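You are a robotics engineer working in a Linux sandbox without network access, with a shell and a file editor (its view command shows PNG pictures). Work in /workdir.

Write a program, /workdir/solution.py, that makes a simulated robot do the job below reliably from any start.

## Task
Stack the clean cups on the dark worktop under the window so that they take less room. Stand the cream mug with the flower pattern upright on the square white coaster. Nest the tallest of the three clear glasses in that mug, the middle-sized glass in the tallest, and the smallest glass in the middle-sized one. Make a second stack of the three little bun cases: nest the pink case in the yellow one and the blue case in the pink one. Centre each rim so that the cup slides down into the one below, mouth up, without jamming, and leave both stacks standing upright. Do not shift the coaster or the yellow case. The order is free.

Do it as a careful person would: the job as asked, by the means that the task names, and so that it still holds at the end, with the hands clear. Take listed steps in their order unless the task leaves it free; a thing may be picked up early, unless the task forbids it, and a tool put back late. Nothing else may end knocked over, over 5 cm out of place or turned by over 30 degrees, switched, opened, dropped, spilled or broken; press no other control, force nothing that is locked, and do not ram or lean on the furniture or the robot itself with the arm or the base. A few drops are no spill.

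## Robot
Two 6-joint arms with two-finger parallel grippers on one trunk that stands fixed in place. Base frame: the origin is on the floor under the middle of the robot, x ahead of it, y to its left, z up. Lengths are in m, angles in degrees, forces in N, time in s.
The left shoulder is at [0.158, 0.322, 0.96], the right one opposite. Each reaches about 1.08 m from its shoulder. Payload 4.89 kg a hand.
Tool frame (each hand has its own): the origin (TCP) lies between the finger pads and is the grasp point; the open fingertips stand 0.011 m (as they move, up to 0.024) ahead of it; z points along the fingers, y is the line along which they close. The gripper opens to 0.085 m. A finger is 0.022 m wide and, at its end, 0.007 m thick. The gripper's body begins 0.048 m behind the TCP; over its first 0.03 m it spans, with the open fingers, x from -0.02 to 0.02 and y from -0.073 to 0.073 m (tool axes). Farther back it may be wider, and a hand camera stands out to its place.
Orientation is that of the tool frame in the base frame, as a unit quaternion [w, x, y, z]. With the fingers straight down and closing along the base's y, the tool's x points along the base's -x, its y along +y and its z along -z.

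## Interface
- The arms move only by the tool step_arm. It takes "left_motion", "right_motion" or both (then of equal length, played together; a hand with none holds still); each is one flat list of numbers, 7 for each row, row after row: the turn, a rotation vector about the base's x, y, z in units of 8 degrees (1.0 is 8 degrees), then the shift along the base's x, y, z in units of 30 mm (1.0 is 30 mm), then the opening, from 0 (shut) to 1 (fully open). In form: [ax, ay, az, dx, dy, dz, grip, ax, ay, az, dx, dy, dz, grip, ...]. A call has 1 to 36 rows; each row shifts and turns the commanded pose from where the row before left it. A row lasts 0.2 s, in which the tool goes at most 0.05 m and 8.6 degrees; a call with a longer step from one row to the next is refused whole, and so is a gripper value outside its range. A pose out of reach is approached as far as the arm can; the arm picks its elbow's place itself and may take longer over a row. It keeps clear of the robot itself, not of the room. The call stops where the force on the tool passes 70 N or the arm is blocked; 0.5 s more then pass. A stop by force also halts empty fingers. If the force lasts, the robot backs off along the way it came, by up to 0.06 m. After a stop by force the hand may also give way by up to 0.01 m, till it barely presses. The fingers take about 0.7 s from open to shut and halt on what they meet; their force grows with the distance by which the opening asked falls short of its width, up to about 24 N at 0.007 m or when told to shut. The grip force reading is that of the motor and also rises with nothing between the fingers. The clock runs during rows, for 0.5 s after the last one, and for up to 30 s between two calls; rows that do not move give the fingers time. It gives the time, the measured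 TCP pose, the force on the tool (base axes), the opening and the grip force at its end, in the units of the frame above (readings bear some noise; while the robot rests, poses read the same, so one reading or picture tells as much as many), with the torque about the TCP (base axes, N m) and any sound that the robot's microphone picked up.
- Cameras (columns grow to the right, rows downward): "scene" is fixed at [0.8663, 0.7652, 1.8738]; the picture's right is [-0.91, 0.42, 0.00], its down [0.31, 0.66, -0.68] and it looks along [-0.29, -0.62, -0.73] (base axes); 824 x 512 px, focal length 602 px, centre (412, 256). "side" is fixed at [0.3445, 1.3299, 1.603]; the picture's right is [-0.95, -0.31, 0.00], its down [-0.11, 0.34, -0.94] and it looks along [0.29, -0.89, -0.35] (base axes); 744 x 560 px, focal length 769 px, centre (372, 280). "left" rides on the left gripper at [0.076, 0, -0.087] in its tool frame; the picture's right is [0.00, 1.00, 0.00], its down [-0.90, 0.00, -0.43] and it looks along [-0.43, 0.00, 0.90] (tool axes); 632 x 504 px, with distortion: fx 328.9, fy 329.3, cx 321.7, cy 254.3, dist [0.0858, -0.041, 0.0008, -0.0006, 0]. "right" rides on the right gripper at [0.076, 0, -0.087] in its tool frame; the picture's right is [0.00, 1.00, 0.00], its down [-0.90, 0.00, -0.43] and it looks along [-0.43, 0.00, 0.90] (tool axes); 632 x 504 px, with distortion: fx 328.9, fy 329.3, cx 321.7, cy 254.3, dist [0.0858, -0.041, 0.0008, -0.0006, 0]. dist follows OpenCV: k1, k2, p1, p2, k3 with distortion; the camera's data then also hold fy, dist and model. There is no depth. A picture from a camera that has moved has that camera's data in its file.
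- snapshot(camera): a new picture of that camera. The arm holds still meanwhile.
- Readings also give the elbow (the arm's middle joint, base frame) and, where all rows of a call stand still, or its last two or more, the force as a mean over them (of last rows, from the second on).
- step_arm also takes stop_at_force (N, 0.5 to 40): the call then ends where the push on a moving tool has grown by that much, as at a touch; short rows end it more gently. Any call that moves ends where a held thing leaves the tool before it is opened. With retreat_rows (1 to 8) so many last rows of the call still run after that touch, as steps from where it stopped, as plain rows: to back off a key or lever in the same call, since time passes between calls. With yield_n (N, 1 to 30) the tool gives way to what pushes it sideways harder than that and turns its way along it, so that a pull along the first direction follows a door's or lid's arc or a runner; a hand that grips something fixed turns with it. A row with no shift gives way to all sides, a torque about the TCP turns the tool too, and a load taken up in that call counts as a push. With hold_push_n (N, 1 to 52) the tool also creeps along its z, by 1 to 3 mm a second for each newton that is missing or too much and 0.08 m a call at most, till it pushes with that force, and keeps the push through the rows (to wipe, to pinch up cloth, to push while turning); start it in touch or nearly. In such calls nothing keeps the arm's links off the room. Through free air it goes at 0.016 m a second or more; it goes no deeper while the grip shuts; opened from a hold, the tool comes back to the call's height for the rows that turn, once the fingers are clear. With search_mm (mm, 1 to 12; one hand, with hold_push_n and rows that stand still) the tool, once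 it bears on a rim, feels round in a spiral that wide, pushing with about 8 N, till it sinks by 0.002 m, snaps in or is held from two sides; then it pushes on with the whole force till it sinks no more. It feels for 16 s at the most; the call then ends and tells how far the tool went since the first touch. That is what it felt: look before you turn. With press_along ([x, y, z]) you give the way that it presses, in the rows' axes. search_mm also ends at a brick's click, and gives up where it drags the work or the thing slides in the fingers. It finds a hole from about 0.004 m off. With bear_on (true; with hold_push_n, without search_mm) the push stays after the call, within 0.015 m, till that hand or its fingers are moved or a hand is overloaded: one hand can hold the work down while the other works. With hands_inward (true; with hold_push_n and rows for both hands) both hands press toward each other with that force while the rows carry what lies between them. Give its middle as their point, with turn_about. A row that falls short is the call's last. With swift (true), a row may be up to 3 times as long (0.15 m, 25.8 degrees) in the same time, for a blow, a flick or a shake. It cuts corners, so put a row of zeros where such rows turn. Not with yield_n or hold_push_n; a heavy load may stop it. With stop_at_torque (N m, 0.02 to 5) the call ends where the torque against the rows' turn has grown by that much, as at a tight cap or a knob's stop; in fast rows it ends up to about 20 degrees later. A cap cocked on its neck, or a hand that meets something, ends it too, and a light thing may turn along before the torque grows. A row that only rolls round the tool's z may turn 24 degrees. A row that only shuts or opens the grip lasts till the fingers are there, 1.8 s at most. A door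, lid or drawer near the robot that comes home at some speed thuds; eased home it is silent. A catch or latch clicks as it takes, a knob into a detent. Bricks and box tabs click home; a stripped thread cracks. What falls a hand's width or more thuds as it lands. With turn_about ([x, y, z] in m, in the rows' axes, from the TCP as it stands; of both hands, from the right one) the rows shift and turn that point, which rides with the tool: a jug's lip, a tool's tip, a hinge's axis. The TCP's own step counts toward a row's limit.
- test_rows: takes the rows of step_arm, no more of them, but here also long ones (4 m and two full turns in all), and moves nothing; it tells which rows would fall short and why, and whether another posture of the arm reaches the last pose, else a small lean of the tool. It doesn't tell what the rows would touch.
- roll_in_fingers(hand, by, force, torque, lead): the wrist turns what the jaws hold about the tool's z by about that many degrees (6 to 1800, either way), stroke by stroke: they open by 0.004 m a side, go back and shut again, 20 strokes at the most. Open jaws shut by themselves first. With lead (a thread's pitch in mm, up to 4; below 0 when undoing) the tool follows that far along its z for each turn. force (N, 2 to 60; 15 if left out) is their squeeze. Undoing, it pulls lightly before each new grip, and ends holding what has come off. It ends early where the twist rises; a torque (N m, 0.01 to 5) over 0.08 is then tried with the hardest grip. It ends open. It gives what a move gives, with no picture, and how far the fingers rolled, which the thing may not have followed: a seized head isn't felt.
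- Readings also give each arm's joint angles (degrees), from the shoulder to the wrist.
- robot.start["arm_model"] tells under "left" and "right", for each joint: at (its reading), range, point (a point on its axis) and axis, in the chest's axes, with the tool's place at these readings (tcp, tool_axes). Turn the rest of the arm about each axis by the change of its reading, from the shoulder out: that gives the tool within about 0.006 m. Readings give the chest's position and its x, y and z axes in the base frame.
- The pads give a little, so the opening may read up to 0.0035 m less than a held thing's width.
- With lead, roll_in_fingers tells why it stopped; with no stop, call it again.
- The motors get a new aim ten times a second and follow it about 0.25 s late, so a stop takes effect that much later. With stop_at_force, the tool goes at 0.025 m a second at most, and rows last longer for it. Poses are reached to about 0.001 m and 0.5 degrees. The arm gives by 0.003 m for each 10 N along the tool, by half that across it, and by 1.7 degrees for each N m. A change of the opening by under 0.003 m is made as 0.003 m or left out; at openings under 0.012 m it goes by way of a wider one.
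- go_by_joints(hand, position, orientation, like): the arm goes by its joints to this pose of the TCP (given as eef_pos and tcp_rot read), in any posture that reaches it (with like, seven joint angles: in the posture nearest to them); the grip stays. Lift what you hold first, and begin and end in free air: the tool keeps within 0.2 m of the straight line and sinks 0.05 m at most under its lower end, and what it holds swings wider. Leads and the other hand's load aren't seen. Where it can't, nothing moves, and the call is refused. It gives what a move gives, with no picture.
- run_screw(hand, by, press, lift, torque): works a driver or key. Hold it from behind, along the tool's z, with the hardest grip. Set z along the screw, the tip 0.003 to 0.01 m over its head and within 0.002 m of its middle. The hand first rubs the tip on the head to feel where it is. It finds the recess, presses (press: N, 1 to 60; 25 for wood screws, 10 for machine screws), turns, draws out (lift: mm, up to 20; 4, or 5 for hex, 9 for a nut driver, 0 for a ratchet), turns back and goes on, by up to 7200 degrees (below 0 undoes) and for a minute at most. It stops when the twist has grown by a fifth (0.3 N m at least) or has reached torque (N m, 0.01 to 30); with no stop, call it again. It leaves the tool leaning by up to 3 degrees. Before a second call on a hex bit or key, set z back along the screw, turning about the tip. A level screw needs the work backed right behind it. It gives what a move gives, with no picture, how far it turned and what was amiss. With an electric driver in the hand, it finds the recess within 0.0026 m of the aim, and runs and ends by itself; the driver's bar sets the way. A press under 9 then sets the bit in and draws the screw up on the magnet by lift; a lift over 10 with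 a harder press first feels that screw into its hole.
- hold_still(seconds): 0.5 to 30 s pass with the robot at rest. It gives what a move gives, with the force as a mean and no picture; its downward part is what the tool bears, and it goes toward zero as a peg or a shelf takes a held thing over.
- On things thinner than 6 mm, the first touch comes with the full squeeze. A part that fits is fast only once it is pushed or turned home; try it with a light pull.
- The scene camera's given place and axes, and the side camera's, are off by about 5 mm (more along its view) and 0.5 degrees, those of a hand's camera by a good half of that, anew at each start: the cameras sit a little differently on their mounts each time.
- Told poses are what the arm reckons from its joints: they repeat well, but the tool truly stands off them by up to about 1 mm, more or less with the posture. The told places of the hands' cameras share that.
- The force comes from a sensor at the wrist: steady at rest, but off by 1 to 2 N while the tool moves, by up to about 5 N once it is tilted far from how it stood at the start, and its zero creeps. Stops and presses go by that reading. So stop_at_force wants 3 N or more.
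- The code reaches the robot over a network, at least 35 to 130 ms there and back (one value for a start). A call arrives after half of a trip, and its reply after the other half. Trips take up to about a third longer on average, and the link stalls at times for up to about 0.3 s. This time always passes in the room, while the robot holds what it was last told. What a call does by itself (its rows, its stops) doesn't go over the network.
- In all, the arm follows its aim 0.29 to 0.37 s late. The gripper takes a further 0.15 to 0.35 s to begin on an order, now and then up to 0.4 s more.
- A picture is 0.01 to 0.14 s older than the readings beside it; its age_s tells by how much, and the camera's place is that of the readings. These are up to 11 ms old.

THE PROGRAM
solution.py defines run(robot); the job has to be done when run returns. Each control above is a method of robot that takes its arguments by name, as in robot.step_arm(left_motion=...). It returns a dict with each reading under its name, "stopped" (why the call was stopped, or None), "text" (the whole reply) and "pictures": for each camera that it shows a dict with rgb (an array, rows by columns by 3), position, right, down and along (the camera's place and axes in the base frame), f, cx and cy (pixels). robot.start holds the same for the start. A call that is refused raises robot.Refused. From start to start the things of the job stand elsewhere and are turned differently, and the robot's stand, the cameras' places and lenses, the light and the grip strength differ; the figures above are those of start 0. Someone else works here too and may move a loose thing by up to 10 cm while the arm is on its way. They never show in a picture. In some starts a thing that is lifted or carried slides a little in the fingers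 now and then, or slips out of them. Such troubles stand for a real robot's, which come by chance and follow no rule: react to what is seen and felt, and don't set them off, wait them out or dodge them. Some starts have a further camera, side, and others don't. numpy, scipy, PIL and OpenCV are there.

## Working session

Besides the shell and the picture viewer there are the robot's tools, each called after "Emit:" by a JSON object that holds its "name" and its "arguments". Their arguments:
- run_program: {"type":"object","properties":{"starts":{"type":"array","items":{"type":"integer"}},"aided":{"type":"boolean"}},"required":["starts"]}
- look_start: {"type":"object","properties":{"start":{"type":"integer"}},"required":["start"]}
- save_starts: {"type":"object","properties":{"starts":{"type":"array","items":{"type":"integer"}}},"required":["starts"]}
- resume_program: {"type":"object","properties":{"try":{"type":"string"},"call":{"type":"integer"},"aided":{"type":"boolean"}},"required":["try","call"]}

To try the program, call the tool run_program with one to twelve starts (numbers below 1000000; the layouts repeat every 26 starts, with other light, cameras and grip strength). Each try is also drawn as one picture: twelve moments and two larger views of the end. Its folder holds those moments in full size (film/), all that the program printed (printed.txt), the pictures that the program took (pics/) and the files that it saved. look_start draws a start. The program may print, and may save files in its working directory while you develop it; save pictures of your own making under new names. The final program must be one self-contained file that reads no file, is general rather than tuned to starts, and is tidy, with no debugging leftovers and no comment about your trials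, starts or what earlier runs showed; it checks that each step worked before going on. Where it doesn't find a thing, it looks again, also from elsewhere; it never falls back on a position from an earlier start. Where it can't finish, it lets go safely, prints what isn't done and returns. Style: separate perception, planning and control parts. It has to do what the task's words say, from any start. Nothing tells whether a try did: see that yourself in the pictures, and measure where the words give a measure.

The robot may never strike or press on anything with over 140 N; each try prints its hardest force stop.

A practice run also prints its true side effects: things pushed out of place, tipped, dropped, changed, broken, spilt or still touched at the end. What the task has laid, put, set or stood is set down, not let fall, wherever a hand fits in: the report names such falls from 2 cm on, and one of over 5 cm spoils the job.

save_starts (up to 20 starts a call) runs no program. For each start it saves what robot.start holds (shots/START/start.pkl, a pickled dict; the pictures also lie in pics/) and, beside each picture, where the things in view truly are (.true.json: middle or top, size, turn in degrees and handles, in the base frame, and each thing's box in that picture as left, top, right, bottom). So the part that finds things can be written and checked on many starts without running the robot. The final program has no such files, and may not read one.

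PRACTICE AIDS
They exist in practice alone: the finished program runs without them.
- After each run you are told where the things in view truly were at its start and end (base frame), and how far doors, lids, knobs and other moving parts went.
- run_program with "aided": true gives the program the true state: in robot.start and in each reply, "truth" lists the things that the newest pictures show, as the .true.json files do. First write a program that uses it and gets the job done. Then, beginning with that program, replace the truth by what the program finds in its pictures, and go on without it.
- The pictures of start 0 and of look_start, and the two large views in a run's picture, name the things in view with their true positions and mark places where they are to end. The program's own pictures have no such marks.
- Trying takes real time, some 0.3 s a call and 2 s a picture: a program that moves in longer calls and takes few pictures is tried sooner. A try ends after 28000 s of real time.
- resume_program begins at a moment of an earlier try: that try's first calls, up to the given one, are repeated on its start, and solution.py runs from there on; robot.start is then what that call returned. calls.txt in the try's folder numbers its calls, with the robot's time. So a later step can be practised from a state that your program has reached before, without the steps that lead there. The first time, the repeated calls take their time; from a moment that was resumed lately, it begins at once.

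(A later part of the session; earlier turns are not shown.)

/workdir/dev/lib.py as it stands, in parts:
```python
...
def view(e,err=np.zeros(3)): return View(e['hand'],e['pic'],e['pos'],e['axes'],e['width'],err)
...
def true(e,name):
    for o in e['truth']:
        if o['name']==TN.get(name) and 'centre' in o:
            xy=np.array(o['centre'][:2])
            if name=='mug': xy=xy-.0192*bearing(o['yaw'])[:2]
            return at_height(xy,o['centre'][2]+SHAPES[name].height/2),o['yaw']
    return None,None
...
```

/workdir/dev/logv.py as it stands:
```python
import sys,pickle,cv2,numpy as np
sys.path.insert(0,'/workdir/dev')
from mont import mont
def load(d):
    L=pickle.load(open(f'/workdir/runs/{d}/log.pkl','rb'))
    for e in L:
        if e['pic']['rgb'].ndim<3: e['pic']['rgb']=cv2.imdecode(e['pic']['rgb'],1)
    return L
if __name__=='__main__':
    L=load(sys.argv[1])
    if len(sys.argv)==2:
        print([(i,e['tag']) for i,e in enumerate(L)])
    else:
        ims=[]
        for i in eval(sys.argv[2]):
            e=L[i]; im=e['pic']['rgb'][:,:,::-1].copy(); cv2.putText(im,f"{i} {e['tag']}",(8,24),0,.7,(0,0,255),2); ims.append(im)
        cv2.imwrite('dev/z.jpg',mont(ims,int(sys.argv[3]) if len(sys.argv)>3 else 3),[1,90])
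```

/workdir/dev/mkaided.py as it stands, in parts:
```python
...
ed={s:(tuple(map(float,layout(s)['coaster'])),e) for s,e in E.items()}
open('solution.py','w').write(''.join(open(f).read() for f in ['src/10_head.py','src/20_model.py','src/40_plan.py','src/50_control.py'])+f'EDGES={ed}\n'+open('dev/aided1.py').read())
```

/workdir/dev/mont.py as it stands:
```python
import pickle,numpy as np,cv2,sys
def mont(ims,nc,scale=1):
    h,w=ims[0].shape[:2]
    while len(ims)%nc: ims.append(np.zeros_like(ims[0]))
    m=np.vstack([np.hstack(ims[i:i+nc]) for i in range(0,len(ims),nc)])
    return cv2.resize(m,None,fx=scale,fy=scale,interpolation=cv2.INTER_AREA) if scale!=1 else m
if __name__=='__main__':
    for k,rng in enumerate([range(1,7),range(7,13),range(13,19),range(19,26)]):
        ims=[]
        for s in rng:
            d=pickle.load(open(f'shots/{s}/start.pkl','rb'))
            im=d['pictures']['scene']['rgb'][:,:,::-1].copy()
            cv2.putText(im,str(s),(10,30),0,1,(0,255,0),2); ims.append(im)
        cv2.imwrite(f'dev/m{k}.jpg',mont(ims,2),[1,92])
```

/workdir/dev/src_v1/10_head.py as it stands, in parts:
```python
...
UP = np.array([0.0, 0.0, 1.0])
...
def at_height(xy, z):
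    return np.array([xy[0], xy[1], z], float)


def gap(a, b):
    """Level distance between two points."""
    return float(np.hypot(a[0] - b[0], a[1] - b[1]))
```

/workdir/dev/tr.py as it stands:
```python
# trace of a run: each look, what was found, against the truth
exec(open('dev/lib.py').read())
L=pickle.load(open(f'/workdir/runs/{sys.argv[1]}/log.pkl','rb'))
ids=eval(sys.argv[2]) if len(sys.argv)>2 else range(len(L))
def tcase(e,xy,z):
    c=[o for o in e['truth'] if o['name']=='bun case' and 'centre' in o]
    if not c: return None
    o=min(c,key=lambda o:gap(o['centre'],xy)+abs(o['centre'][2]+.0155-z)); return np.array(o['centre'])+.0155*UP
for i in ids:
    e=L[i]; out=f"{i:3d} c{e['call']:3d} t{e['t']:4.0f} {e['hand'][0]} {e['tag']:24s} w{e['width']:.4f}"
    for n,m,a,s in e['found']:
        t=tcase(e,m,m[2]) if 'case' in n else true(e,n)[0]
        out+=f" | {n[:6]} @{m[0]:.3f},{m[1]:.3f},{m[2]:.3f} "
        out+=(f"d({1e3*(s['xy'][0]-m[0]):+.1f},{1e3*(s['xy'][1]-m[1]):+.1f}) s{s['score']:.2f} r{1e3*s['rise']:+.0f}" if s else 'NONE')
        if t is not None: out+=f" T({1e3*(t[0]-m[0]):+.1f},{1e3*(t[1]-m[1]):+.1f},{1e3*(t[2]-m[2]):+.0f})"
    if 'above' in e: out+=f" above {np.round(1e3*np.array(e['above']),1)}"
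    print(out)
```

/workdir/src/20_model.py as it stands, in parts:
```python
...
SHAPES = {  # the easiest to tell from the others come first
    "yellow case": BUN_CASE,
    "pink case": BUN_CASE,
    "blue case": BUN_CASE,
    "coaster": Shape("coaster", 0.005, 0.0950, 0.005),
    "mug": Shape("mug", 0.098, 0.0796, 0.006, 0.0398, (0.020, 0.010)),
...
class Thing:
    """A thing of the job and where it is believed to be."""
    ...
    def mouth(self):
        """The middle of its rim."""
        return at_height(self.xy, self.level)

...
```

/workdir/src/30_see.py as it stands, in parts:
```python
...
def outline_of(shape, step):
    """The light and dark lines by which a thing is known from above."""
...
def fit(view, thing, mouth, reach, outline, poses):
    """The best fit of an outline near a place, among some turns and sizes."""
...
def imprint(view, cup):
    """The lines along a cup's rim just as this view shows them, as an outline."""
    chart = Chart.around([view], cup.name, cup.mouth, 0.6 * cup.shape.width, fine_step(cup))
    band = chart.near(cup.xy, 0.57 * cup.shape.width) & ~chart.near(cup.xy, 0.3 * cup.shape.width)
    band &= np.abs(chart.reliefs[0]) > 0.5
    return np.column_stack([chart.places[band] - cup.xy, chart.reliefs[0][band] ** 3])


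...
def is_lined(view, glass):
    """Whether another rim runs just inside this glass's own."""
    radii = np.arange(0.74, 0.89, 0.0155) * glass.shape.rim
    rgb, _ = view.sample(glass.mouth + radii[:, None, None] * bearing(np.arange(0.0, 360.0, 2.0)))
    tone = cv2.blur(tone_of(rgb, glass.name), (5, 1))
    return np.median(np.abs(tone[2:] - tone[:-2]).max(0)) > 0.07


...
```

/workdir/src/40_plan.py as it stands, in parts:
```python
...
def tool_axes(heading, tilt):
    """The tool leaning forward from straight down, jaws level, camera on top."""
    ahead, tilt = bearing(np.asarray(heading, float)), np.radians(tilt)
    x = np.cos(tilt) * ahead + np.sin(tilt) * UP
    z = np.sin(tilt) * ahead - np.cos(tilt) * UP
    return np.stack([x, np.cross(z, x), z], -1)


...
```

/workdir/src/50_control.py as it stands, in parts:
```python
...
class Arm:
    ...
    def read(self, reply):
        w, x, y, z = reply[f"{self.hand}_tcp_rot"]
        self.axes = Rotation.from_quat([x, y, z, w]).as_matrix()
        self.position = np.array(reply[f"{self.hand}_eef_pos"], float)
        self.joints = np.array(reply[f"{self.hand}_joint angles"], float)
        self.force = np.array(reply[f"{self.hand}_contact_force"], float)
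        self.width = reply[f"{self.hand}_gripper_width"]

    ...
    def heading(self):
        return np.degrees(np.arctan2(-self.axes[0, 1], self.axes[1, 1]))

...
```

```bash
cd /workdir && python dev/tr.py 007_start9 "range(14,66)" | cut -c1-220; python dev/logv.py 007_start9 "[17,18,19,20]" 2
```

```text
 14 c 33 t  72 r transfer:small glass     w0.0851 | middle @0.719,0.011,0.990 d(-1.2,+0.3) s0.64 r+5 T(-1.3,+0.6,+0)
 15 c 35 t  73 r reach_for:small glass    w0.0851 | small  @0.723,-0.065,0.980 d(-0.2,+0.8) s0.69 r+2 T(-1.2,+0.0,+0)
 16 c 37 t  75 r reach_for:small glass    w0.0644 | small  @0.723,-0.064,0.980 d(+0.2,+0.4) s0.69 r+0 T(-1.0,-0.8,+0)
 17 c 39 t  77 r reach_for:small glass    w0.0644 | small  @0.723,-0.064,0.980 d(+0.4,+0.1) s0.69 r-1 T(-1.2,-1.2,+0)
 18 c 41 t  79 r lift:small glass         w0.0493 | small  @0.724,-0.064,0.980 d(+0.8,-0.0) s0.53 r-2 T(-0.6,-1.2,+0)
 19 c 43 t  81 r lift:small glass         w0.0493 | small  @0.725,-0.064,0.991 d(-1.2,-2.8) s0.36 r-13 T(-1.8,-1.3,+1)
 20 c 44 t  81 r recover:small glass      w0.0493 | small  @0.725,-0.064,0.991 d(-1.2,-2.8) s0.36 r-13 T(-1.8,-1.3,+1) above [-4.5]
 21 c 50 t  89 r transfer:small glass     w0.0851 | middle @0.718,0.012,0.990 d(+1.1,+0.6) s0.62 r+0 T(-0.2,+0.3,+0)
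 22 c 52 t  90 r reach_for:small glass    w0.0851 | small  @0.724,-0.066,0.980 d(-0.9,+1.2) s0.68 r+2 T(-1.4,+0.8,+0)
 23 c 54 t  92 r reach_for:small glass    w0.0640 | small  @0.724,-0.065,0.980 d(+0.4,+0.8) s0.68 r+0 T(-0.6,-0.4,+0)
 24 c 56 t  94 r reach_for:small glass    w0.0640 | small  @0.724,-0.064,0.980 d(-0.1,-0.2) s0.69 r-1 T(-1.0,-1.2,+0)
 25 c 58 t  97 r lift:small glass         w0.0493 | small  @0.724,-0.064,0.980 d(+1.0,-0.0) s0.52 r-2 T(-0.9,-1.0,+0)
 26 c 60 t  99 r lift:small glass         w0.0493 | small  @0.726,-0.064,0.992 d(-1.2,-2.4) s0.35 r-13 T(-1.7,-0.5,+0)
 27 c 61 t  99 r recover:small glass      w0.0493 | small  @0.726,-0.064,0.992 d(-1.2,-2.3) s0.36 r-13 T(-1.7,-0.5,+0) above [-4.3]
 28 c 67 t 107 r transfer:small glass     w0.0851 | middle @0.719,0.012,0.990 d(-0.3,-0.2) s0.62 r+2 T(-1.3,-0.3,+0)
 29 c 69 t 108 r reach_for:small glass    w0.0851 | small  @0.726,-0.065,0.980 d(-0.8,+0.9) s0.67 r+3 T(-0.9,+1.4,+0)
 30 c 71 t 110 r reach_for:small glass    w0.0640 | small  @0.725,-0.065,0.980 d(+0.3,+0.6) s0.67 r+1 T(-0.1,+0.5,+0)
 31 c 73 t 112 r reach_for:small glass    w0.0640 | small  @0.725,-0.064,0.980 d(+0.5,+0.6) s0.68 r-1 T(-0.5,-0.1,+0)
 32 c 75 t 114 r lift:small glass         w0.0486 | small  @0.726,-0.063,0.980 d(+1.5,-0.8) s0.52 r-2 T(+0.0,-1.6,+0)
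 33 c 77 t 116 r lift:small glass         w0.0486 | small  @0.727,-0.064,0.992 d(-0.9,-2.3) s0.34 r-13 T(-1.3,-1.0,+0)
 34 c 78 t 116 r recover:small glass      w0.0486 | small  @0.727,-0.064,0.992 d(-0.9,-2.3) s0.34 r-13 T(-1.3,-1.0,+0) above [-3.6]
 35 c 84 t 125 r transfer:small glass     w0.0847 | middle @0.719,0.012,0.990 d(+0.4,+0.3) s0.63 r+0 T(-1.0,-0.1,+0)
 36 c 86 t 126 r reach_for:small glass    w0.0847 | small  @0.727,-0.066,0.980 d(-0.7,+2.4) s0.67 r+3 T(-1.4,+1.8,+0)
 37 c 88 t 128 r reach_for:small glass    w0.0640 | small  @0.727,-0.063,0.980 d(+1.1,+0.7) s0.68 r-1 T(-0.6,-0.5,+0)
 38 c 90 t 130 r reach_for:small glass    w0.0640 | small  @0.728,-0.063,0.980 d(+0.1,+0.0) s0.67 r-1 T(-1.7,-1.3,+0)
 39 c 92 t 132 r lift:small glass         w0.0486 | small  @0.728,-0.063,0.980 d(+0.6,-0.0) s0.51 r-2 T(-0.9,-1.3,+0)
 40 c 94 t 134 r lift:small glass         w0.0486 | small  @0.729,-0.063,0.992 d(+0.1,+0.1) s0.35 r+0 T(-1.6,-1.2,+0)
 41 c 96 t 137 r carry:small glass        w0.0486 | small  @0.719,0.012,1.077 d(+0.1,+0.2) s0.30 r+0 T(-2.3,-0.4,-0) above [-0.4]
 42 c101 t 146 r arrived:small glass      w0.0637 | middle @0.719,0.012,0.990 d(-0.6,-0.3) s0.67 r-13 T(-1.4,-0.4,+0)
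 43 c113 t 170 l transfer:middle glass    w0.0851 | tall g @0.764,0.136,1.010 d(-0.3,+0.4) s0.90 r+2 T(-0.4,+0.6,+0)
 44 c115 t 173 l reach_for:middle glass   w0.0851 | middle @0.719,0.012,0.990 d(+0.3,-0.6) s0.63 r-2 T(-0.8,-1.0,+0)
 45 c117 t 175 l reach_for:middle glass   w0.0703 | middle @0.719,0.011,0.990 d(+0.6,-0.2) s0.64 r-2 T(-1.0,-0.5,+0)
 46 c119 t 176 l reach_for:middle glass   w0.0703 | middle @0.720,0.011,0.990 d(-0.1,+0.4) s0.56 r-3 T(-1.7,-0.3,+0)
 47 c121 t 178 l lift:middle glass        w0.0560 | middle @0.720,0.012,0.990 d(-0.7,+2.2) s0.49 r-10 T(-0.5,-0.7,+0)
 48 c123 t 180 l lift:middle glass        w0.0556 | middle @0.719,0.014,1.002 d(+0.3,-4.4) s0.29 r+0 T(-0.3,-2.8,+0)
 49 c124 t 180 l recover:middle glass     w0.0556 | middle @0.719,0.014,1.002 d(+0.3,-4.4) s0.29 r+0 T(-0.3,-2.8,+0) above [0.4]
 50 c130 t 190 l transfer:middle glass    w0.0847 | tall g @0.764,0.137,1.010 d(-0.2,+0.1) s0.88 r+2 T(-0.1,+0.2,+0)
 51 c132 t 192 l reach_for:middle glass   w0.0847 | middle @0.719,0.009,0.990 d(-0.7,+0.6) s0.64 r+2 T(-1.2,+1.1,+0)
 52 c134 t 194 l reach_for:middle glass   w0.0700 | middle @0.719,0.009,0.990 d(+1.2,+0.8) s0.61 r-1 T(-0.5,+0.5,+0)
 53 c136 t 196 l reach_for:middle glass   w0.0700 | middle @0.720,0.010,0.990 d(-0.2,-1.8) s0.53 r-11 T(-1.8,-0.2,+0)
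 54 c138 t 198 l lift:middle glass        w0.0560 | middle @0.720,0.008,0.990 d(+0.7,+2.2) s0.68 r-3 T(-0.5,+1.6,+0)
 55 c140 t 199 l lift:middle glass        w0.0560 | middle @0.721,0.010,1.001 d(-0.1,+0.4) s0.28 r+0 T(-1.6,-0.2,+1)
 56 c142 t 203 l carry:middle glass       w0.0560 | middle @0.764,0.138,1.104 d(-2.9,-1.5) s0.29 r+0 T(-1.2,-0.6,+0) above [-1.]
 57 c148 t 214 l arrived:middle glass     w0.0700 | middle @0.764,0.137,0.999 d(+1.7,+0.8) s0.71 r+2 T(+2.1,+1.1,+0)
 58 c150 t 217 l transfer:tall glass      w0.0851 | mug @0.941,0.296,1.008 d(+1.9,+0.3) s0.93 r+0 T(+0.9,-0.1,+0)
 59 c152 t 219 l reach_for:tall glass     w0.0851 | tall g @0.764,0.137,1.010 d(+0.7,-0.4) s0.84 r+2 T(+1.1,+0.1,+0)
 60 c154 t 221 l reach_for:tall glass     w0.0819 | tall g @0.765,0.137,1.010 d(+0.1,+0.3) s0.74 r+1 T(+0.4,+0.5,+0)
 61 c156 t 223 l reach_for:tall glass     w0.0819 | tall g @0.765,0.137,1.010 d(-0.2,-0.2) s0.68 r+1 T(+0.3,+0.1,+0)
 62 c158 t 225 l lift:tall glass          w0.0675 | tall g @0.764,0.137,1.010 d(-0.1,-0.2) s0.60 r+1 T(+0.5,+0.3,+0)
 63 c160 t 227 l lift:tall glass          w0.0675 | tall g @0.765,0.137,1.022 d(-0.1,+5.3) s0.27 r-19 T(+0.5,+0.1,+0)
 64 c161 t 227 l recover:tall glass       w0.0675 | tall g @0.765,0.137,1.022 d(-0.1,+5.3) s0.27 r-19 T(+0.5,+0.1,+0) above [-4.]
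 65 c167 t 236 l survey:                  w0.0847
```

View /workdir/dev/z.jpg

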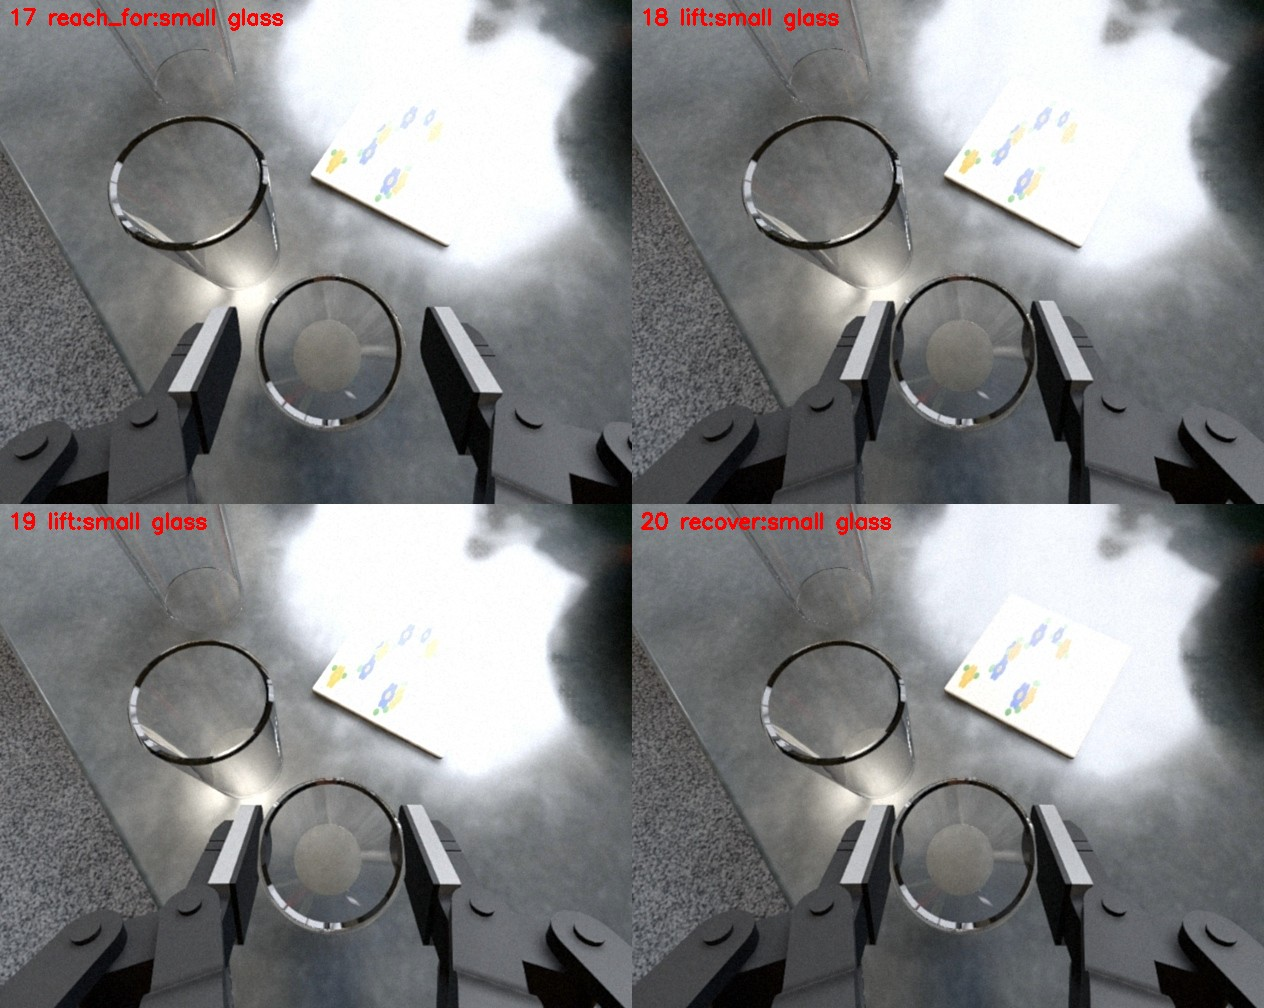

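```bash
cd /workdir && python - <<'E'
import re
p='src/50_control.py'; s=open(p).read()
s=s.replace("np.arctan2(-self.axes[0, 1], self.axes[1, 1])","np.arctan2(self.axes[0, 1], -self.axes[1, 1])")
open(p,'w').write(s)
E
cat > dev/t2.py <<'E'
# replay of the tracker and close fits on logs
exec(open('dev/lib.py').read())
import glob,os
def heading(a): return np.degrees(np.arctan2(a[0,1],-a[1,1]))
assert abs(heading(tool_axes(23,40))-23)<1e-6
def tcase(e,xy,z):
    c=[o for o in e['truth'] if o['name']=='bun case' and 'centre' in o]
    o=min(c,key=lambda o:gap(o['centre'],xy)+abs(o['centre'][2]+.0155-z)); return np.array(o['centre'])+.0155*UP
def job(d):
    L=load(d); out=[]; reg=None
    for i,e in enumerate(L):
        tag,_,name=e['tag'].partition(':')
        if tag not in('lift','carry'): reg=None; continue
        th=Thing(name); v=view(e,e['err'])
        if tag=='lift' and L[i-1]['tag'].startswith('reach_for'):
            th.xy=e['belief'][name][0]; t=tcase(e,th.xy,th.level) if 'case' in name else true(e,name)[0]
            if t is None: reg=None; continue
            reg=(imprint(v,th),(th.mouth-e['pos'])@e['axes'],heading(e['axes']),(t-e['pos'])@e['axes']); continue
        if reg is None: continue
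        m=e['pos']+e['axes']@reg[1]
        s=fit(v,th,m,.014,reg[0],[(heading(e['axes'])-reg[2],z) for z in np.arange(.84,1.09,.01)])
        t=tcase(e,m,m[2]) if 'case' in name else true(e,name)[0]
        if t is None: continue
        out.append((d,i,tag,name,s.score,1e3*(s.mouth-m),1e3*(t-e['pos']-e['axes']@reg[3])))
    return out
from multiprocessing import Pool
R=sum(Pool(8).map(job,[os.path.basename(d) for d in sorted(glob.glob('runs/007*'))]),[])
np.set_printoptions(precision=1)
for name in SHAPES:
    for tag in('lift','carry'):
        r=[x for x in R if x[3]==name and x[2]==tag]
        if r: print(name,tag,len(r),'score min/med %.2f %.2f'%(min(x[4] for x in r),np.median([x[4] for x in r])),'max err',np.abs([x[5]-x[6] for x in r]).max(0))
for x in R:
    if np.linalg.norm(x[5])>2 or np.linalg.norm(x[6])>2.2: print(x)
E
nproc; time python dev/t2.py
```

```text
2
pink case lift 8 score min/med 0.78 0.81 max err [1.  0.6 0.9]
pink case carry 10 score min/med 0.75 0.79 max err [1.4 0.9 1.9]
blue case lift 7 score min/med 0.68 0.72 max err [0.9 0.5 0.9]
blue case carry 12 score min/med 0.67 0.73 max err [1.3 1.2 2.1]
mug lift 22 score min/med 0.68 0.90 max err [0.9 1.1 0.7]
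mug carry 18 score min/med 0.63 0.82 max err [0.9 1.  0.8]
tall glass lift 40 score min/med 0.80 0.86 max err [0.9 1.1 1.1]
tall glass carry 11 score min/med 0.58 0.68 max err [0.5 0.8 0.8]
middle glass lift 26 score min/med 0.79 0.86 max err [1.  1.  0.8]
middle glass carry 9 score min/med 0.40 0.54 max err [0.5 0.8 1. ]
small glass lift 47 score min/med 0.84 0.88 max err [1.  0.8 0.8]
small glass carry 11 score min/med 0.53 0.66 max err [1.1 0.6 0.8]
('007_start5', 93, 'carry', 'mug', 0.6461212038993835, array([ 0.5, -0.4, -2.1]), array([ 1.2, -0.9, -2.2]))
('007_start6', 314, 'carry', 'mug', 0.750251054763794, array([ 0.3, -0.1, -2.4]), array([-0.6,  0.8, -2. ]))
real	0m19.558s
user	0m33.975s
sys	0m3.024s
```

```bash
cd /workdir && cat > dev/t3.py <<'E'
exec(open('dev/lib.py').read())
import glob,os
cv2.setNumThreads(1)
RANGES={'wide':np.linspace(.92,1.08,17),'narrow':np.linspace(.97,1.04,8),'n2':np.linspace(.98,1.03,6)}
def job(d):
    L=load(d); out=[]; cnt={}
    for i,e in enumerate(L):
        tag=e['tag'].partition(':')[0]
        if tag not in('lift','reach_for','transfer','arrived') or not e['found']: continue
        if tag=='lift' and not L[i-1]['tag'].startswith('reach_for'): continue
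        name,m,_,s=e['found'][0]
        if 'case' in name or name=='coaster': continue
        t=true(e,name)[0]
        if t is None or np.linalg.norm(t-m)>.008: continue
        ts=true(e,'small glass')[0]; lined=ts is not None and name!='small glass' and gap(ts,t)<.01
        key=(name,lined,tag); cnt[key]=cnt.get(key,0)+1
        if cnt[key]>12: continue
        th=Thing(name); v=view(e,e['err'])
        r={}
        for k,sz in RANGES.items():
            s=fit(v,th,m,.004 if tag=='lift' else .015,outline_of(th.shape,.0005),[(0,z) for z in sz]); r[k]=(1e3*(s.xy-t[:2]),s.score,1e3*(s.mouth[2]-t[2]))
        out.append((d,i,key,r))
    return out
from multiprocessing import Pool
R=sum(Pool(2).map(job,[os.path.basename(d) for d in sorted(glob.glob('runs/007*'))]),[])
np.set_printoptions(precision=1)
for key in sorted({x[2] for x in R}):
    r=[x[3] for x in R if x[2]==key]; o=f'{str(key):42s} {len(r):3d}'
    for k in RANGES:
        d=np.array([x[k][0] for x in r]); n=np.linalg.norm(d,axis=1); z=np.array([x[k][2] for x in r])
        o+=f' | {k} rms {np.sqrt((n**2).mean()):.1f} max {n.max():.1f} s>{min(x[k][1] for x in r):.2f} z {z.min():+.0f}..{z.max():+.0f}'
    print(o)
E
time python dev/t3.py
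```

```text
('middle glass', False, 'lift')             12 | wide rms 1.5 max 2.0 s>0.56 z -1..+3 | narrow rms 1.5 max 2.0 s>0.56 z -1..+3 | n2 rms 1.5 max 2.0 s>0.56 z -1..+3
('middle glass', False, 'reach_for')        24 | wide rms 1.4 max 1.9 s>0.62 z -2..+4 | narrow rms 1.4 max 1.9 s>0.62 z -2..+4 | n2 rms 1.4 max 1.9 s>0.62 z -2..+4
('middle glass', False, 'transfer')         34 | wide rms 0.8 max 1.7 s>0.61 z +0..+5 | narrow rms 0.8 max 1.7 s>0.61 z +0..+5 | n2 rms 0.8 max 1.7 s>0.61 z +0..+5
('middle glass', True, 'arrived')           11 | wide rms 1.5 max 2.8 s>0.63 z -15..+4 | narrow rms 1.4 max 2.4 s>0.41 z -5..+4 | n2 rms 1.3 max 2.4 s>0.41 z -4..+4
('middle glass', True, 'lift')              14 | wide rms 1.6 max 3.0 s>0.49 z -10..+0 | narrow rms 1.5 max 1.9 s>0.47 z -3..+3 | n2 rms 1.5 max 1.9 s>0.47 z -3..+3
('middle glass', True, 'reach_for')         40 | wide rms 1.2 max 2.2 s>0.53 z -11..+5 | narrow rms 1.2 max 1.9 s>0.51 z -4..+5 | n2 rms 1.2 max 1.9 s>0.51 z -4..+5
('mug', False, 'arrived')                    4 | wide rms 1.6 max 1.9 s>0.74 z -2..+2 | narrow rms 1.6 max 1.9 s>0.74 z -2..+2 | n2 rms 1.6 max 1.9 s>0.74 z -2..+2
('mug', False, 'lift')                       9 | wide rms 2.3 max 3.2 s>0.46 z -3..-1 | narrow rms 2.3 max 3.2 s>0.46 z -3..-1 | n2 rms 2.3 max 3.2 s>0.46 z -3..-1
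('mug', False, 'reach_for')                 18 | wide rms 1.6 max 2.5 s>0.56 z -2..+0 | narrow rms 1.6 max 2.5 s>0.56 z -2..+0 | n2 rms 1.6 max 2.5 s>0.56 z -2..+0
('mug', False, 'transfer')                  31 | wide rms 1.6 max 2.4 s>0.80 z -2..+2 | narrow rms 1.6 max 2.4 s>0.80 z -2..+2 | n2 rms 1.6 max 2.4 s>0.80 z -2..+2
('mug', True, 'arrived')                     4 | wide rms 1.2 max 2.3 s>0.82 z +0..+0 | narrow rms 1.2 max 2.3 s>0.82 z +0..+0 | n2 rms 1.2 max 2.3 s>0.82 z +0..+0
('mug', True, 'lift')                       13 | wide rms 2.3 max 3.5 s>0.45 z -9..-1 | narrow rms 2.2 max 3.5 s>0.45 z -2..-1 | n2 rms 2.2 max 3.5 s>0.45 z -2..-1
('mug', True, 'reach_for')                  30 | wide rms 2.0 max 3.5 s>0.53 z -2..+2 | narrow rms 2.0 max 3.5 s>0.53 z -2..+2 | n2 rms 2.0 max 3.5 s>0.53 z -2..+2
('small glass', False, 'lift')              33 | wide rms 1.3 max 2.4 s>0.45 z -2..+5 | narrow rms 1.3 max 2.4 s>0.45 z -2..+5 | n2 rms 1.4 max 2.4 s>0.45 z -2..+2
('small glass', False, 'reach_for')         51 | wide rms 1.3 max 2.4 s>0.65 z -2..+3 | narrow rms 1.3 max 2.4 s>0.65 z -2..+3 | n2 rms 1.3 max 2.4 s>0.65 z -2..+3
('tall glass', False, 'arrived')             1 | wide rms 0.6 max 0.6 s>0.86 z +2..+2 | narrow rms 0.6 max 0.6 s>0.86 z +2..+2 | n2 rms 0.6 max 0.6 s>0.86 z +2..+2
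('tall glass', False, 'lift')                6 | wide rms 0.4 max 0.6 s>0.61 z +0..+0 | narrow rms 0.4 max 0.6 s>0.61 z +0..+0 | n2 rms 0.4 max 0.6 s>0.61 z +0..+0
('tall glass', False, 'reach_for')          12 | wide rms 0.5 max 0.8 s>0.68 z +0..+0 | narrow rms 0.5 max 0.8 s>0.68 z +0..+0 | n2 rms 0.5 max 0.8 s>0.68 z +0..+0
('tall glass', False, 'transfer')           27 | wide rms 0.9 max 1.4 s>0.78 z +2..+4 | narrow rms 0.9 max 1.4 s>0.78 z +2..+4 | n2 rms 0.9 max 1.4 s>0.78 z +2..+4
('tall glass', True, 'arrived')              3 | wide rms 0.7 max 0.8 s>0.87 z +2..+3 | narrow rms 0.7 max 0.8 s>0.87 z +2..+3 | n2 rms 0.7 max 0.8 s>0.87 z +2..+3
('tall glass', True, 'lift')                24 | wide rms 0.7 max 1.4 s>0.53 z -2..+2 | narrow rms 0.7 max 1.4 s>0.53 z -2..+2 | n2 rms 0.7 max 1.4 s>0.53 z -2..+2
('tall glass', True, 'reach_for')           45 | wide rms 0.6 max 2.1 s>0.63 z -2..+3 | narrow rms 0.6 max 2.1 s>0.63 z -2..+3 | n2 rms 0.6 max 2.1 s>0.63 z -2..+3
real	0m40.611s
user	1m13.582s
sys	0m2.039s
```

```bash
cd /workdir && python dev/tr.py 007_start8 "list(range(366,378))" | cut -c1-200; grep -n "" runs/007_start8/calls.txt | sed -n 918,930p | cut -c1-200; grep -c . runs/007_start*/printed.txt; grep -h -E "left the tool|thud|crash" runs/007_start*/printed.txt | cut -c1-160; python dev/logv.py 007_start8 "[371,372,373,374]" 2
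```

```text
366 c906 t1886 l survey:                  w0.0853
367 c908 t1888 l survey:                  w0.0853
368 c910 t1891 l survey:                  w0.0853
369 c913 t1908 l transfer:tall glass      w0.0853 | mug @0.904,0.374,1.008 d(+0.2,-0.1) s0.84 r+2 T(-1.5,-1.2,+0)
370 c915 t1910 l reach_for:tall glass     w0.0853 | tall g @0.871,0.282,1.010 d(-0.0,+0.5) s0.80 r+2 T(-0.6,+0.3,+0)
371 c917 t1912 l reach_for:tall glass     w0.0823 | tall g @0.871,0.282,1.010 d(-0.1,-0.5) s0.71 r+1 T(-0.6,-0.2,+0)
372 c919 t1914 l reach_for:tall glass     w0.0823 | tall g @0.870,0.282,1.010 d(+1.7,+0.3) s0.66 r-1 T(-0.5,+0.2,+0)
373 c921 t1917 l lift:tall glass          w0.0664 | tall g @0.872,0.282,1.010 d(-1.7,-0.8) s0.56 r+2 T(-2.2,-0.1,+0)
374 c923 t1918 l lift:tall glass          w0.0664 | tall g @0.870,0.281,1.021 d(-0.6,-0.7) s0.24 r+0 T(-0.2,-0.1,+0)
375 c925 t1922 l recover:tall glass       w0.0580
376 c929 t1927 l arrived:tall glass       w0.0853 | tall g @0.905,0.374,1.016 d(-0.6,-0.1) s0.50 r+8 T(-47.5,-100.3,-25)
377 c932 t1935 r transfer:pink case       w0.0853 | yellow @0.903,-0.326,0.941 d(-1.4,+0.6) s0.77 r+4 T(-1.3,+1.9,+0)
918:918 1914.4 s step_arm
919:919 1914.5 s snapshot
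920:920 1916.6 s step_arm
921:921 1916.7 s snapshot
922:922 1918.4 s step_arm
923:923 1918.5 s snapshot
924:924 1921.7 s step_arm
925:925 1921.8 s snapshot
926:926 1923.8 s step_arm
927:927 1925.6 s step_arm
928:928 1927.4 s step_arm
929:929 1927.5 s snapshot
930:930 1931.4 s step_arm
runs/007_start10/printed.txt:51
runs/007_start11/printed.txt:17
runs/007_start4/printed.txt:100
runs/007_start5/printed.txt:77
runs/007_start6/printed.txt:64
runs/007_start7/printed.txt:27
runs/007_start8/printed.txt:39
runs/007_start9/printed.txt:21
  [185/72] carry:mug Trying again: stopped in row 5 (left hand): the held thing left the tool.
  [632] reach_for:tall glass heard: crash, thud
  [634] survey: heard: crash
  [924] carry:tall glass heard: thud
```

View /workdir/dev/z.jpg

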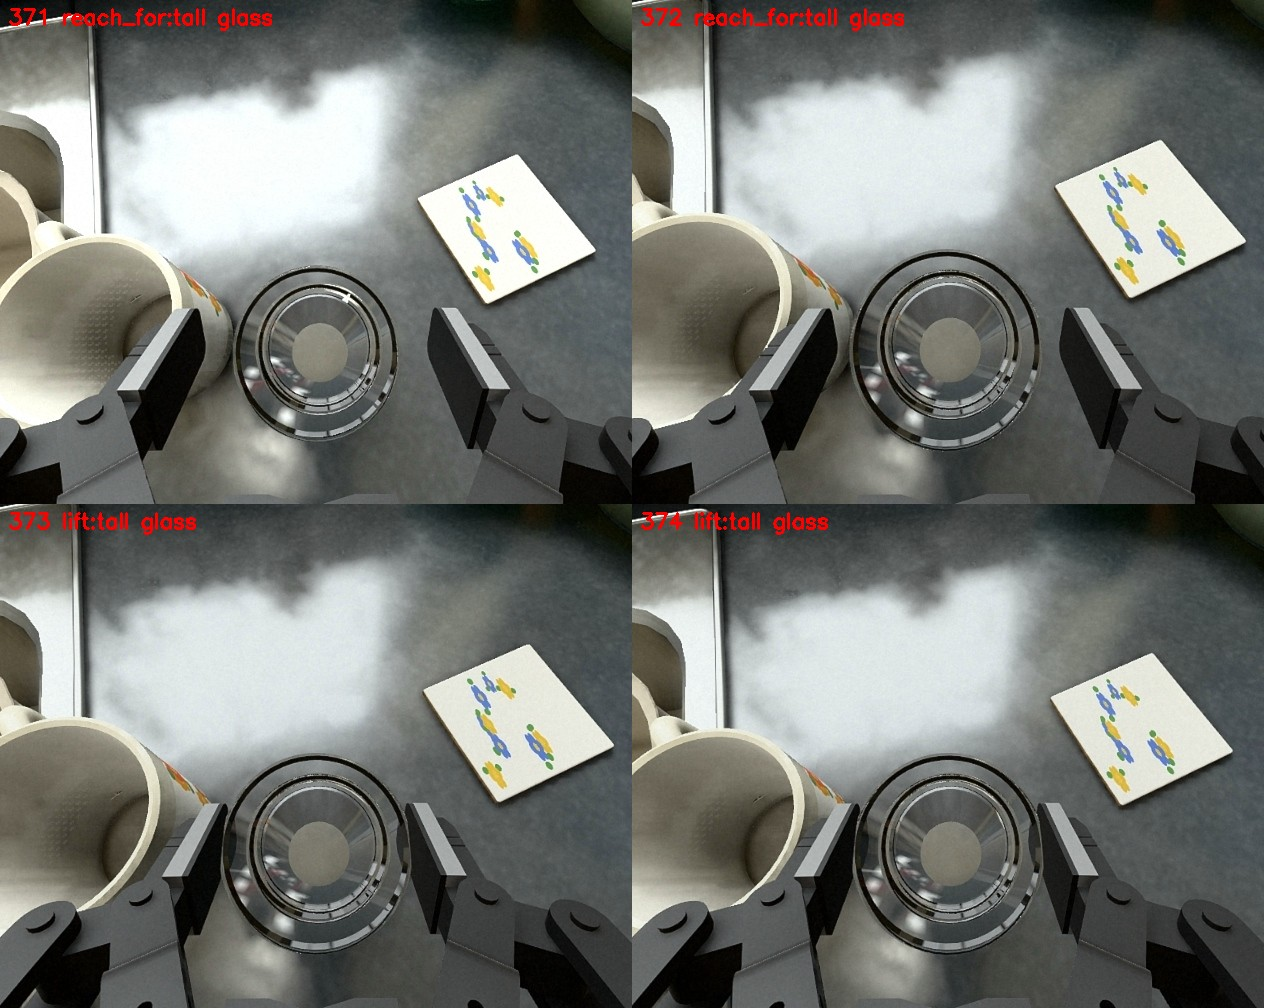

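```bash
cd /workdir && head -30 runs/007_start5/printed.txt | cut -c1-150; python dev/tr.py 007_start5 "range(66,76)" | cut -c1-170; cat > dev/t4.py <<'E'
exec(open('dev/lib.py').read())
for d,ids,n in(('007_start5',range(70,74),'mug'),('007_start8',range(373,377),'tall glass')):
    L=pickle.load(open(f'runs/{d}/log.pkl','rb'))
    for i in ids: e=L[i]; print(d,i,e['t'],e['pos'],e['width'],true(e,n),e['force'])
E
python dev/t4.py
```

```text
  weak 6 ['mug 0.38']
  jam 0.0488
  [49/16] reach_for:middle glass Trying again: the tall glass is not where it was.
  weak 6 ['mug 0.37']
  slide lift:middle glass [-3. -1.  0.]
  [75/28] lift:middle glass Trying again: the middle glass has slid in the fingers.
  [94/36] carry:middle glass   [99] above recover:middle glass 89.1
Trying again: the middle glass is not in the fingers.
  weak 6 ['mug 0.38', 'tall glass 0.30', 'middle glass none']
  weak 12 ['tall glass none', 'middle glass none']
  slide carry:pink case [ 3. -1. -1.]
  [185/72] carry:mug Trying again: stopped in row 5 (left hand): the held thing left the tool.
  weak 6 ['tall glass 0.31', 'middle glass none']
  weak 12 ['tall glass none', 'middle glass none']
  slide carry:mug [ 1. -1. -4.]
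  [236] above deliver:mug 6.2
  [239/94] transfer:mug Trying again: the mug is not to be seen where it was put.
  weak 6 ['coaster 0.40', 'tall glass none', 'middle glass none']
  weak 12 ['coaster 0.38', 'tall glass none', 'middle glass none']
  [275/108] reach_for:mug Trying again: stopped in row 4 (left hand): the arm was blocked (forearm on something outside).
  weak 6 ['tall glass 0.32', 'middle glass none']
  weak 12 ['coaster 0.41', 'tall glass none', 'middle glass none']
  [311/122] reach_for:mug Trying again: stopped in row 4 (left hand): the arm was blocked (forearm on something outside).
  weak 6 ['tall glass 0.30', 'middle glass none']
  weak 12 ['tall glass none', 'middle glass none']
  [347/136] reach_for:mug Trying again: stopped in row 3 (left hand): the arm was blocked (forearm on something outside).
  weak 6 ['tall glass none', 'middle glass none']
  weak 12 ['coaster 0.41', 'tall glass none', 'middle glass none']
  [383/150] reach_for:mug Trying again: stopped in row 4 (left hand): the arm was blocked (forearm on something outside).
  weak 6 ['tall glass 0.31', 'middle glass none']
 66 c171 t 306 r arrived:blue case        w0.0824 | blue c @0.736,-0.364,0.967 d(+0.2,-0.7) s0.78 r+3 T(-0.7,-0.6,+2)
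 67 c174 t 315 l transfer:mug             w0.0852 | coaste @0.892,-0.093,0.915 d(+1.2,-1.9) s0.89 r+0 T(-1.0,-0.4,-1)
 68 c176 t 318 l reach_for:mug            w0.0852 | mug @0.941,0.213,1.008 d(+1.6,-0.5) s0.82 r+0 T(+0.7,+0.1,+0)
 69 c178 t 320 l reach_for:mug            w0.0852 | mug @0.943,0.213,1.008 d(-0.2,-0.0) s0.73 r-1 T(-0.9,+0.5,+0)
 70 c180 t 322 l reach_for:mug            w0.0852 | mug @0.943,0.213,1.008 d(+0.4,-0.4) s0.56 r-2 T(-0.8,+0.5,+0)
 71 c182 t 325 l lift:mug                 w0.0784 | mug @0.943,0.212,1.008 d(-0.1,-0.3) s0.52 r-2 T(-1.3,+0.7,+0)
 72 c184 t 326 l lift:mug                 w0.0784 | mug @0.944,0.212,1.019 d(-0.3,-0.1) s0.36 r+0 T(-1.7,+1.2,-0)
 73 c186 t 328 l recover:mug              w0.0712
 74 c190 t 335 l survey:                  w0.0852
 75 c192 t 338 l survey:                  w0.0852
007_start5 70 322.2 [0.9412 0.2129 1.0047] 0.0852 (array([0.942 , 0.2134, 1.008 ]), 160.0) [ 0.4 -0.8 -1.9]
007_start5 71 324.9 [0.9411 0.213  1.005 ] 0.0784 (array([0.9419, 0.2131, 1.008 ]), 159.0) [ 1.2 -0.8 -2. ]
007_start5 72 326.5 [0.9416 0.2128 1.0164] 0.0784 (array([0.9419, 0.2131, 1.019 ]), 159.0) [-0.3  0.3 -5.2]
007_start5 73 328.1 [0.931  0.1475 1.0216] 0.0712 (array([0.9337, 0.145 , 1.012 ]), 145.0) [ 0.   0.8 -2.2]
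007_start8 373 1916.6 [0.8659 0.2828 1.017 ] 0.0664 (array([0.87 , 0.282, 1.01 ]), -41.0) [-0.3  2.7 -0.7]
007_start8 374 1918.4 [0.8656 0.2827 1.028 ] 0.0664 (array([0.87 , 0.281, 1.021]), -41.0) [-0.4  3.3 -6.2]
007_start8 375 1921.7 [0.9002 0.3741 1.1326] 0.058 (array([0.857, 0.274, 0.991]), -25.0) [-0.3  3.2 -1.5]
007_start8 376 1927.4 [0.9    0.3759 1.0741] 0.0853 (array([0.857, 0.274, 0.991]), -25.0) [-0.9  2.8 -0.3]
```

```bash
cd /workdir && cat > dev/t5.py <<'E'
# arrived test: scores for full and empty supports
exec(open('dev/lib.py').read())
import glob,os
cv2.setNumThreads(1)
SUP={'middle glass':'tall glass','tall glass':'mug','pink case':'yellow case','blue case':'pink case','mug':'coaster','small glass':'middle glass'}
def job(d):
    L=load(d); out=[]; cnt={}
    for i,e in enumerate(L):
        tag,_,name=e['tag'].partition(':')
        if tag not in('transfer','arrived') or name not in SUP or 'hand' not in e: continue
        sup=Thing(SUP[name]); xy,level,_=e['belief'][sup.name]
        if xy is None or not e['found'] or gap(e['pos'],xy)>.04: continue
        if tag=='transfer':
            if e['found'][0][3] is None: continue
            xy=e['found'][0][3]['xy']
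        cnt[tag,name]=cnt.get((tag,name),0)+1
        if cnt[tag,name]>4: continue
        th=Thing(name); m=at_height(xy,level-sup.shape.height+sup.shape.seat+th.shape.height)
        full=tag=='arrived'
        if 'case' not in name:
            t=true(e,name)[0]; full=t is not None and np.linalg.norm(t-m)<.008
        v=view(e,e['err'])
        sz=np.linspace(.92,1.08,17) if 'case' in name else np.linspace(.97,1.04,8)
        s=fit(v,th,m,.008,outline_of(th.shape,.0005),[(0,z) for z in sz])
        sup.xy=xy
        out.append((name,full,s.score,1e3*gap(s.xy,m),1e3*(s.mouth[2]-m[2]),is_lined(v,sup) if name=='small glass' else 0))
    return out
from multiprocessing import Pool
R=sum(Pool(2).map(job,[os.path.basename(d) for d in sorted(glob.glob('runs/007*'))]),[])
for name in SUP:
    for full in(True,False):
        r=np.array([x[2:] for x in R if x[:2]==(name,full)],float)
        if len(r): print(f'{name:13s}{full!s:6s}{len(r):3d} score {r[:,0].min():.2f}..{r[:,0].max():.2f} gap {r[:,1].min():.1f}..{r[:,1].max():.1f} z {r[:,2].min():+.0f}..{r[:,2].max():+.0f} lined {r[:,3].mean():.2f}')
E
python dev/t5.py
```

```text
middle glass True    5 score 0.72..0.82 gap 1.9..5.4 z +0..+4 lined 0.00
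middle glass False  23 score 0.10..0.25 gap 7.2..8.3 z -6..+8 lined 0.00
tall glass   True    4 score 0.86..0.90 gap 0.6..1.5 z +2..+3 lined 0.00
tall glass   False  21 score 0.19..0.50 gap 0.6..1.1 z +5..+7 lined 0.00
pink case    True    7 score 0.68..0.76 gap 0.4..1.7 z +2..+5 lined 0.00
pink case    False  10 score 0.00..0.00 gap 1.7..7.8 z -15..+11 lined 0.00
blue case    True    7 score 0.59..0.68 gap 0.4..2.2 z +0..+7 lined 0.00
blue case    False   7 score 0.00..0.00 gap 4.0..8.3 z -15..+10 lined 0.00
mug          True    8 score 0.62..0.90 gap 0.9..8.2 z -2..+2 lined 0.00
mug          False  14 score 0.09..0.15 gap 3.2..8.3 z -5..+3 lined 0.00
small glass  True    3 score 0.37..0.51 gap 1.0..3.5 z -6..+7 lined 1.00
small glass  False  20 score 0.10..0.71 gap 0.3..4.8 z +4..+7 lined 0.15
```

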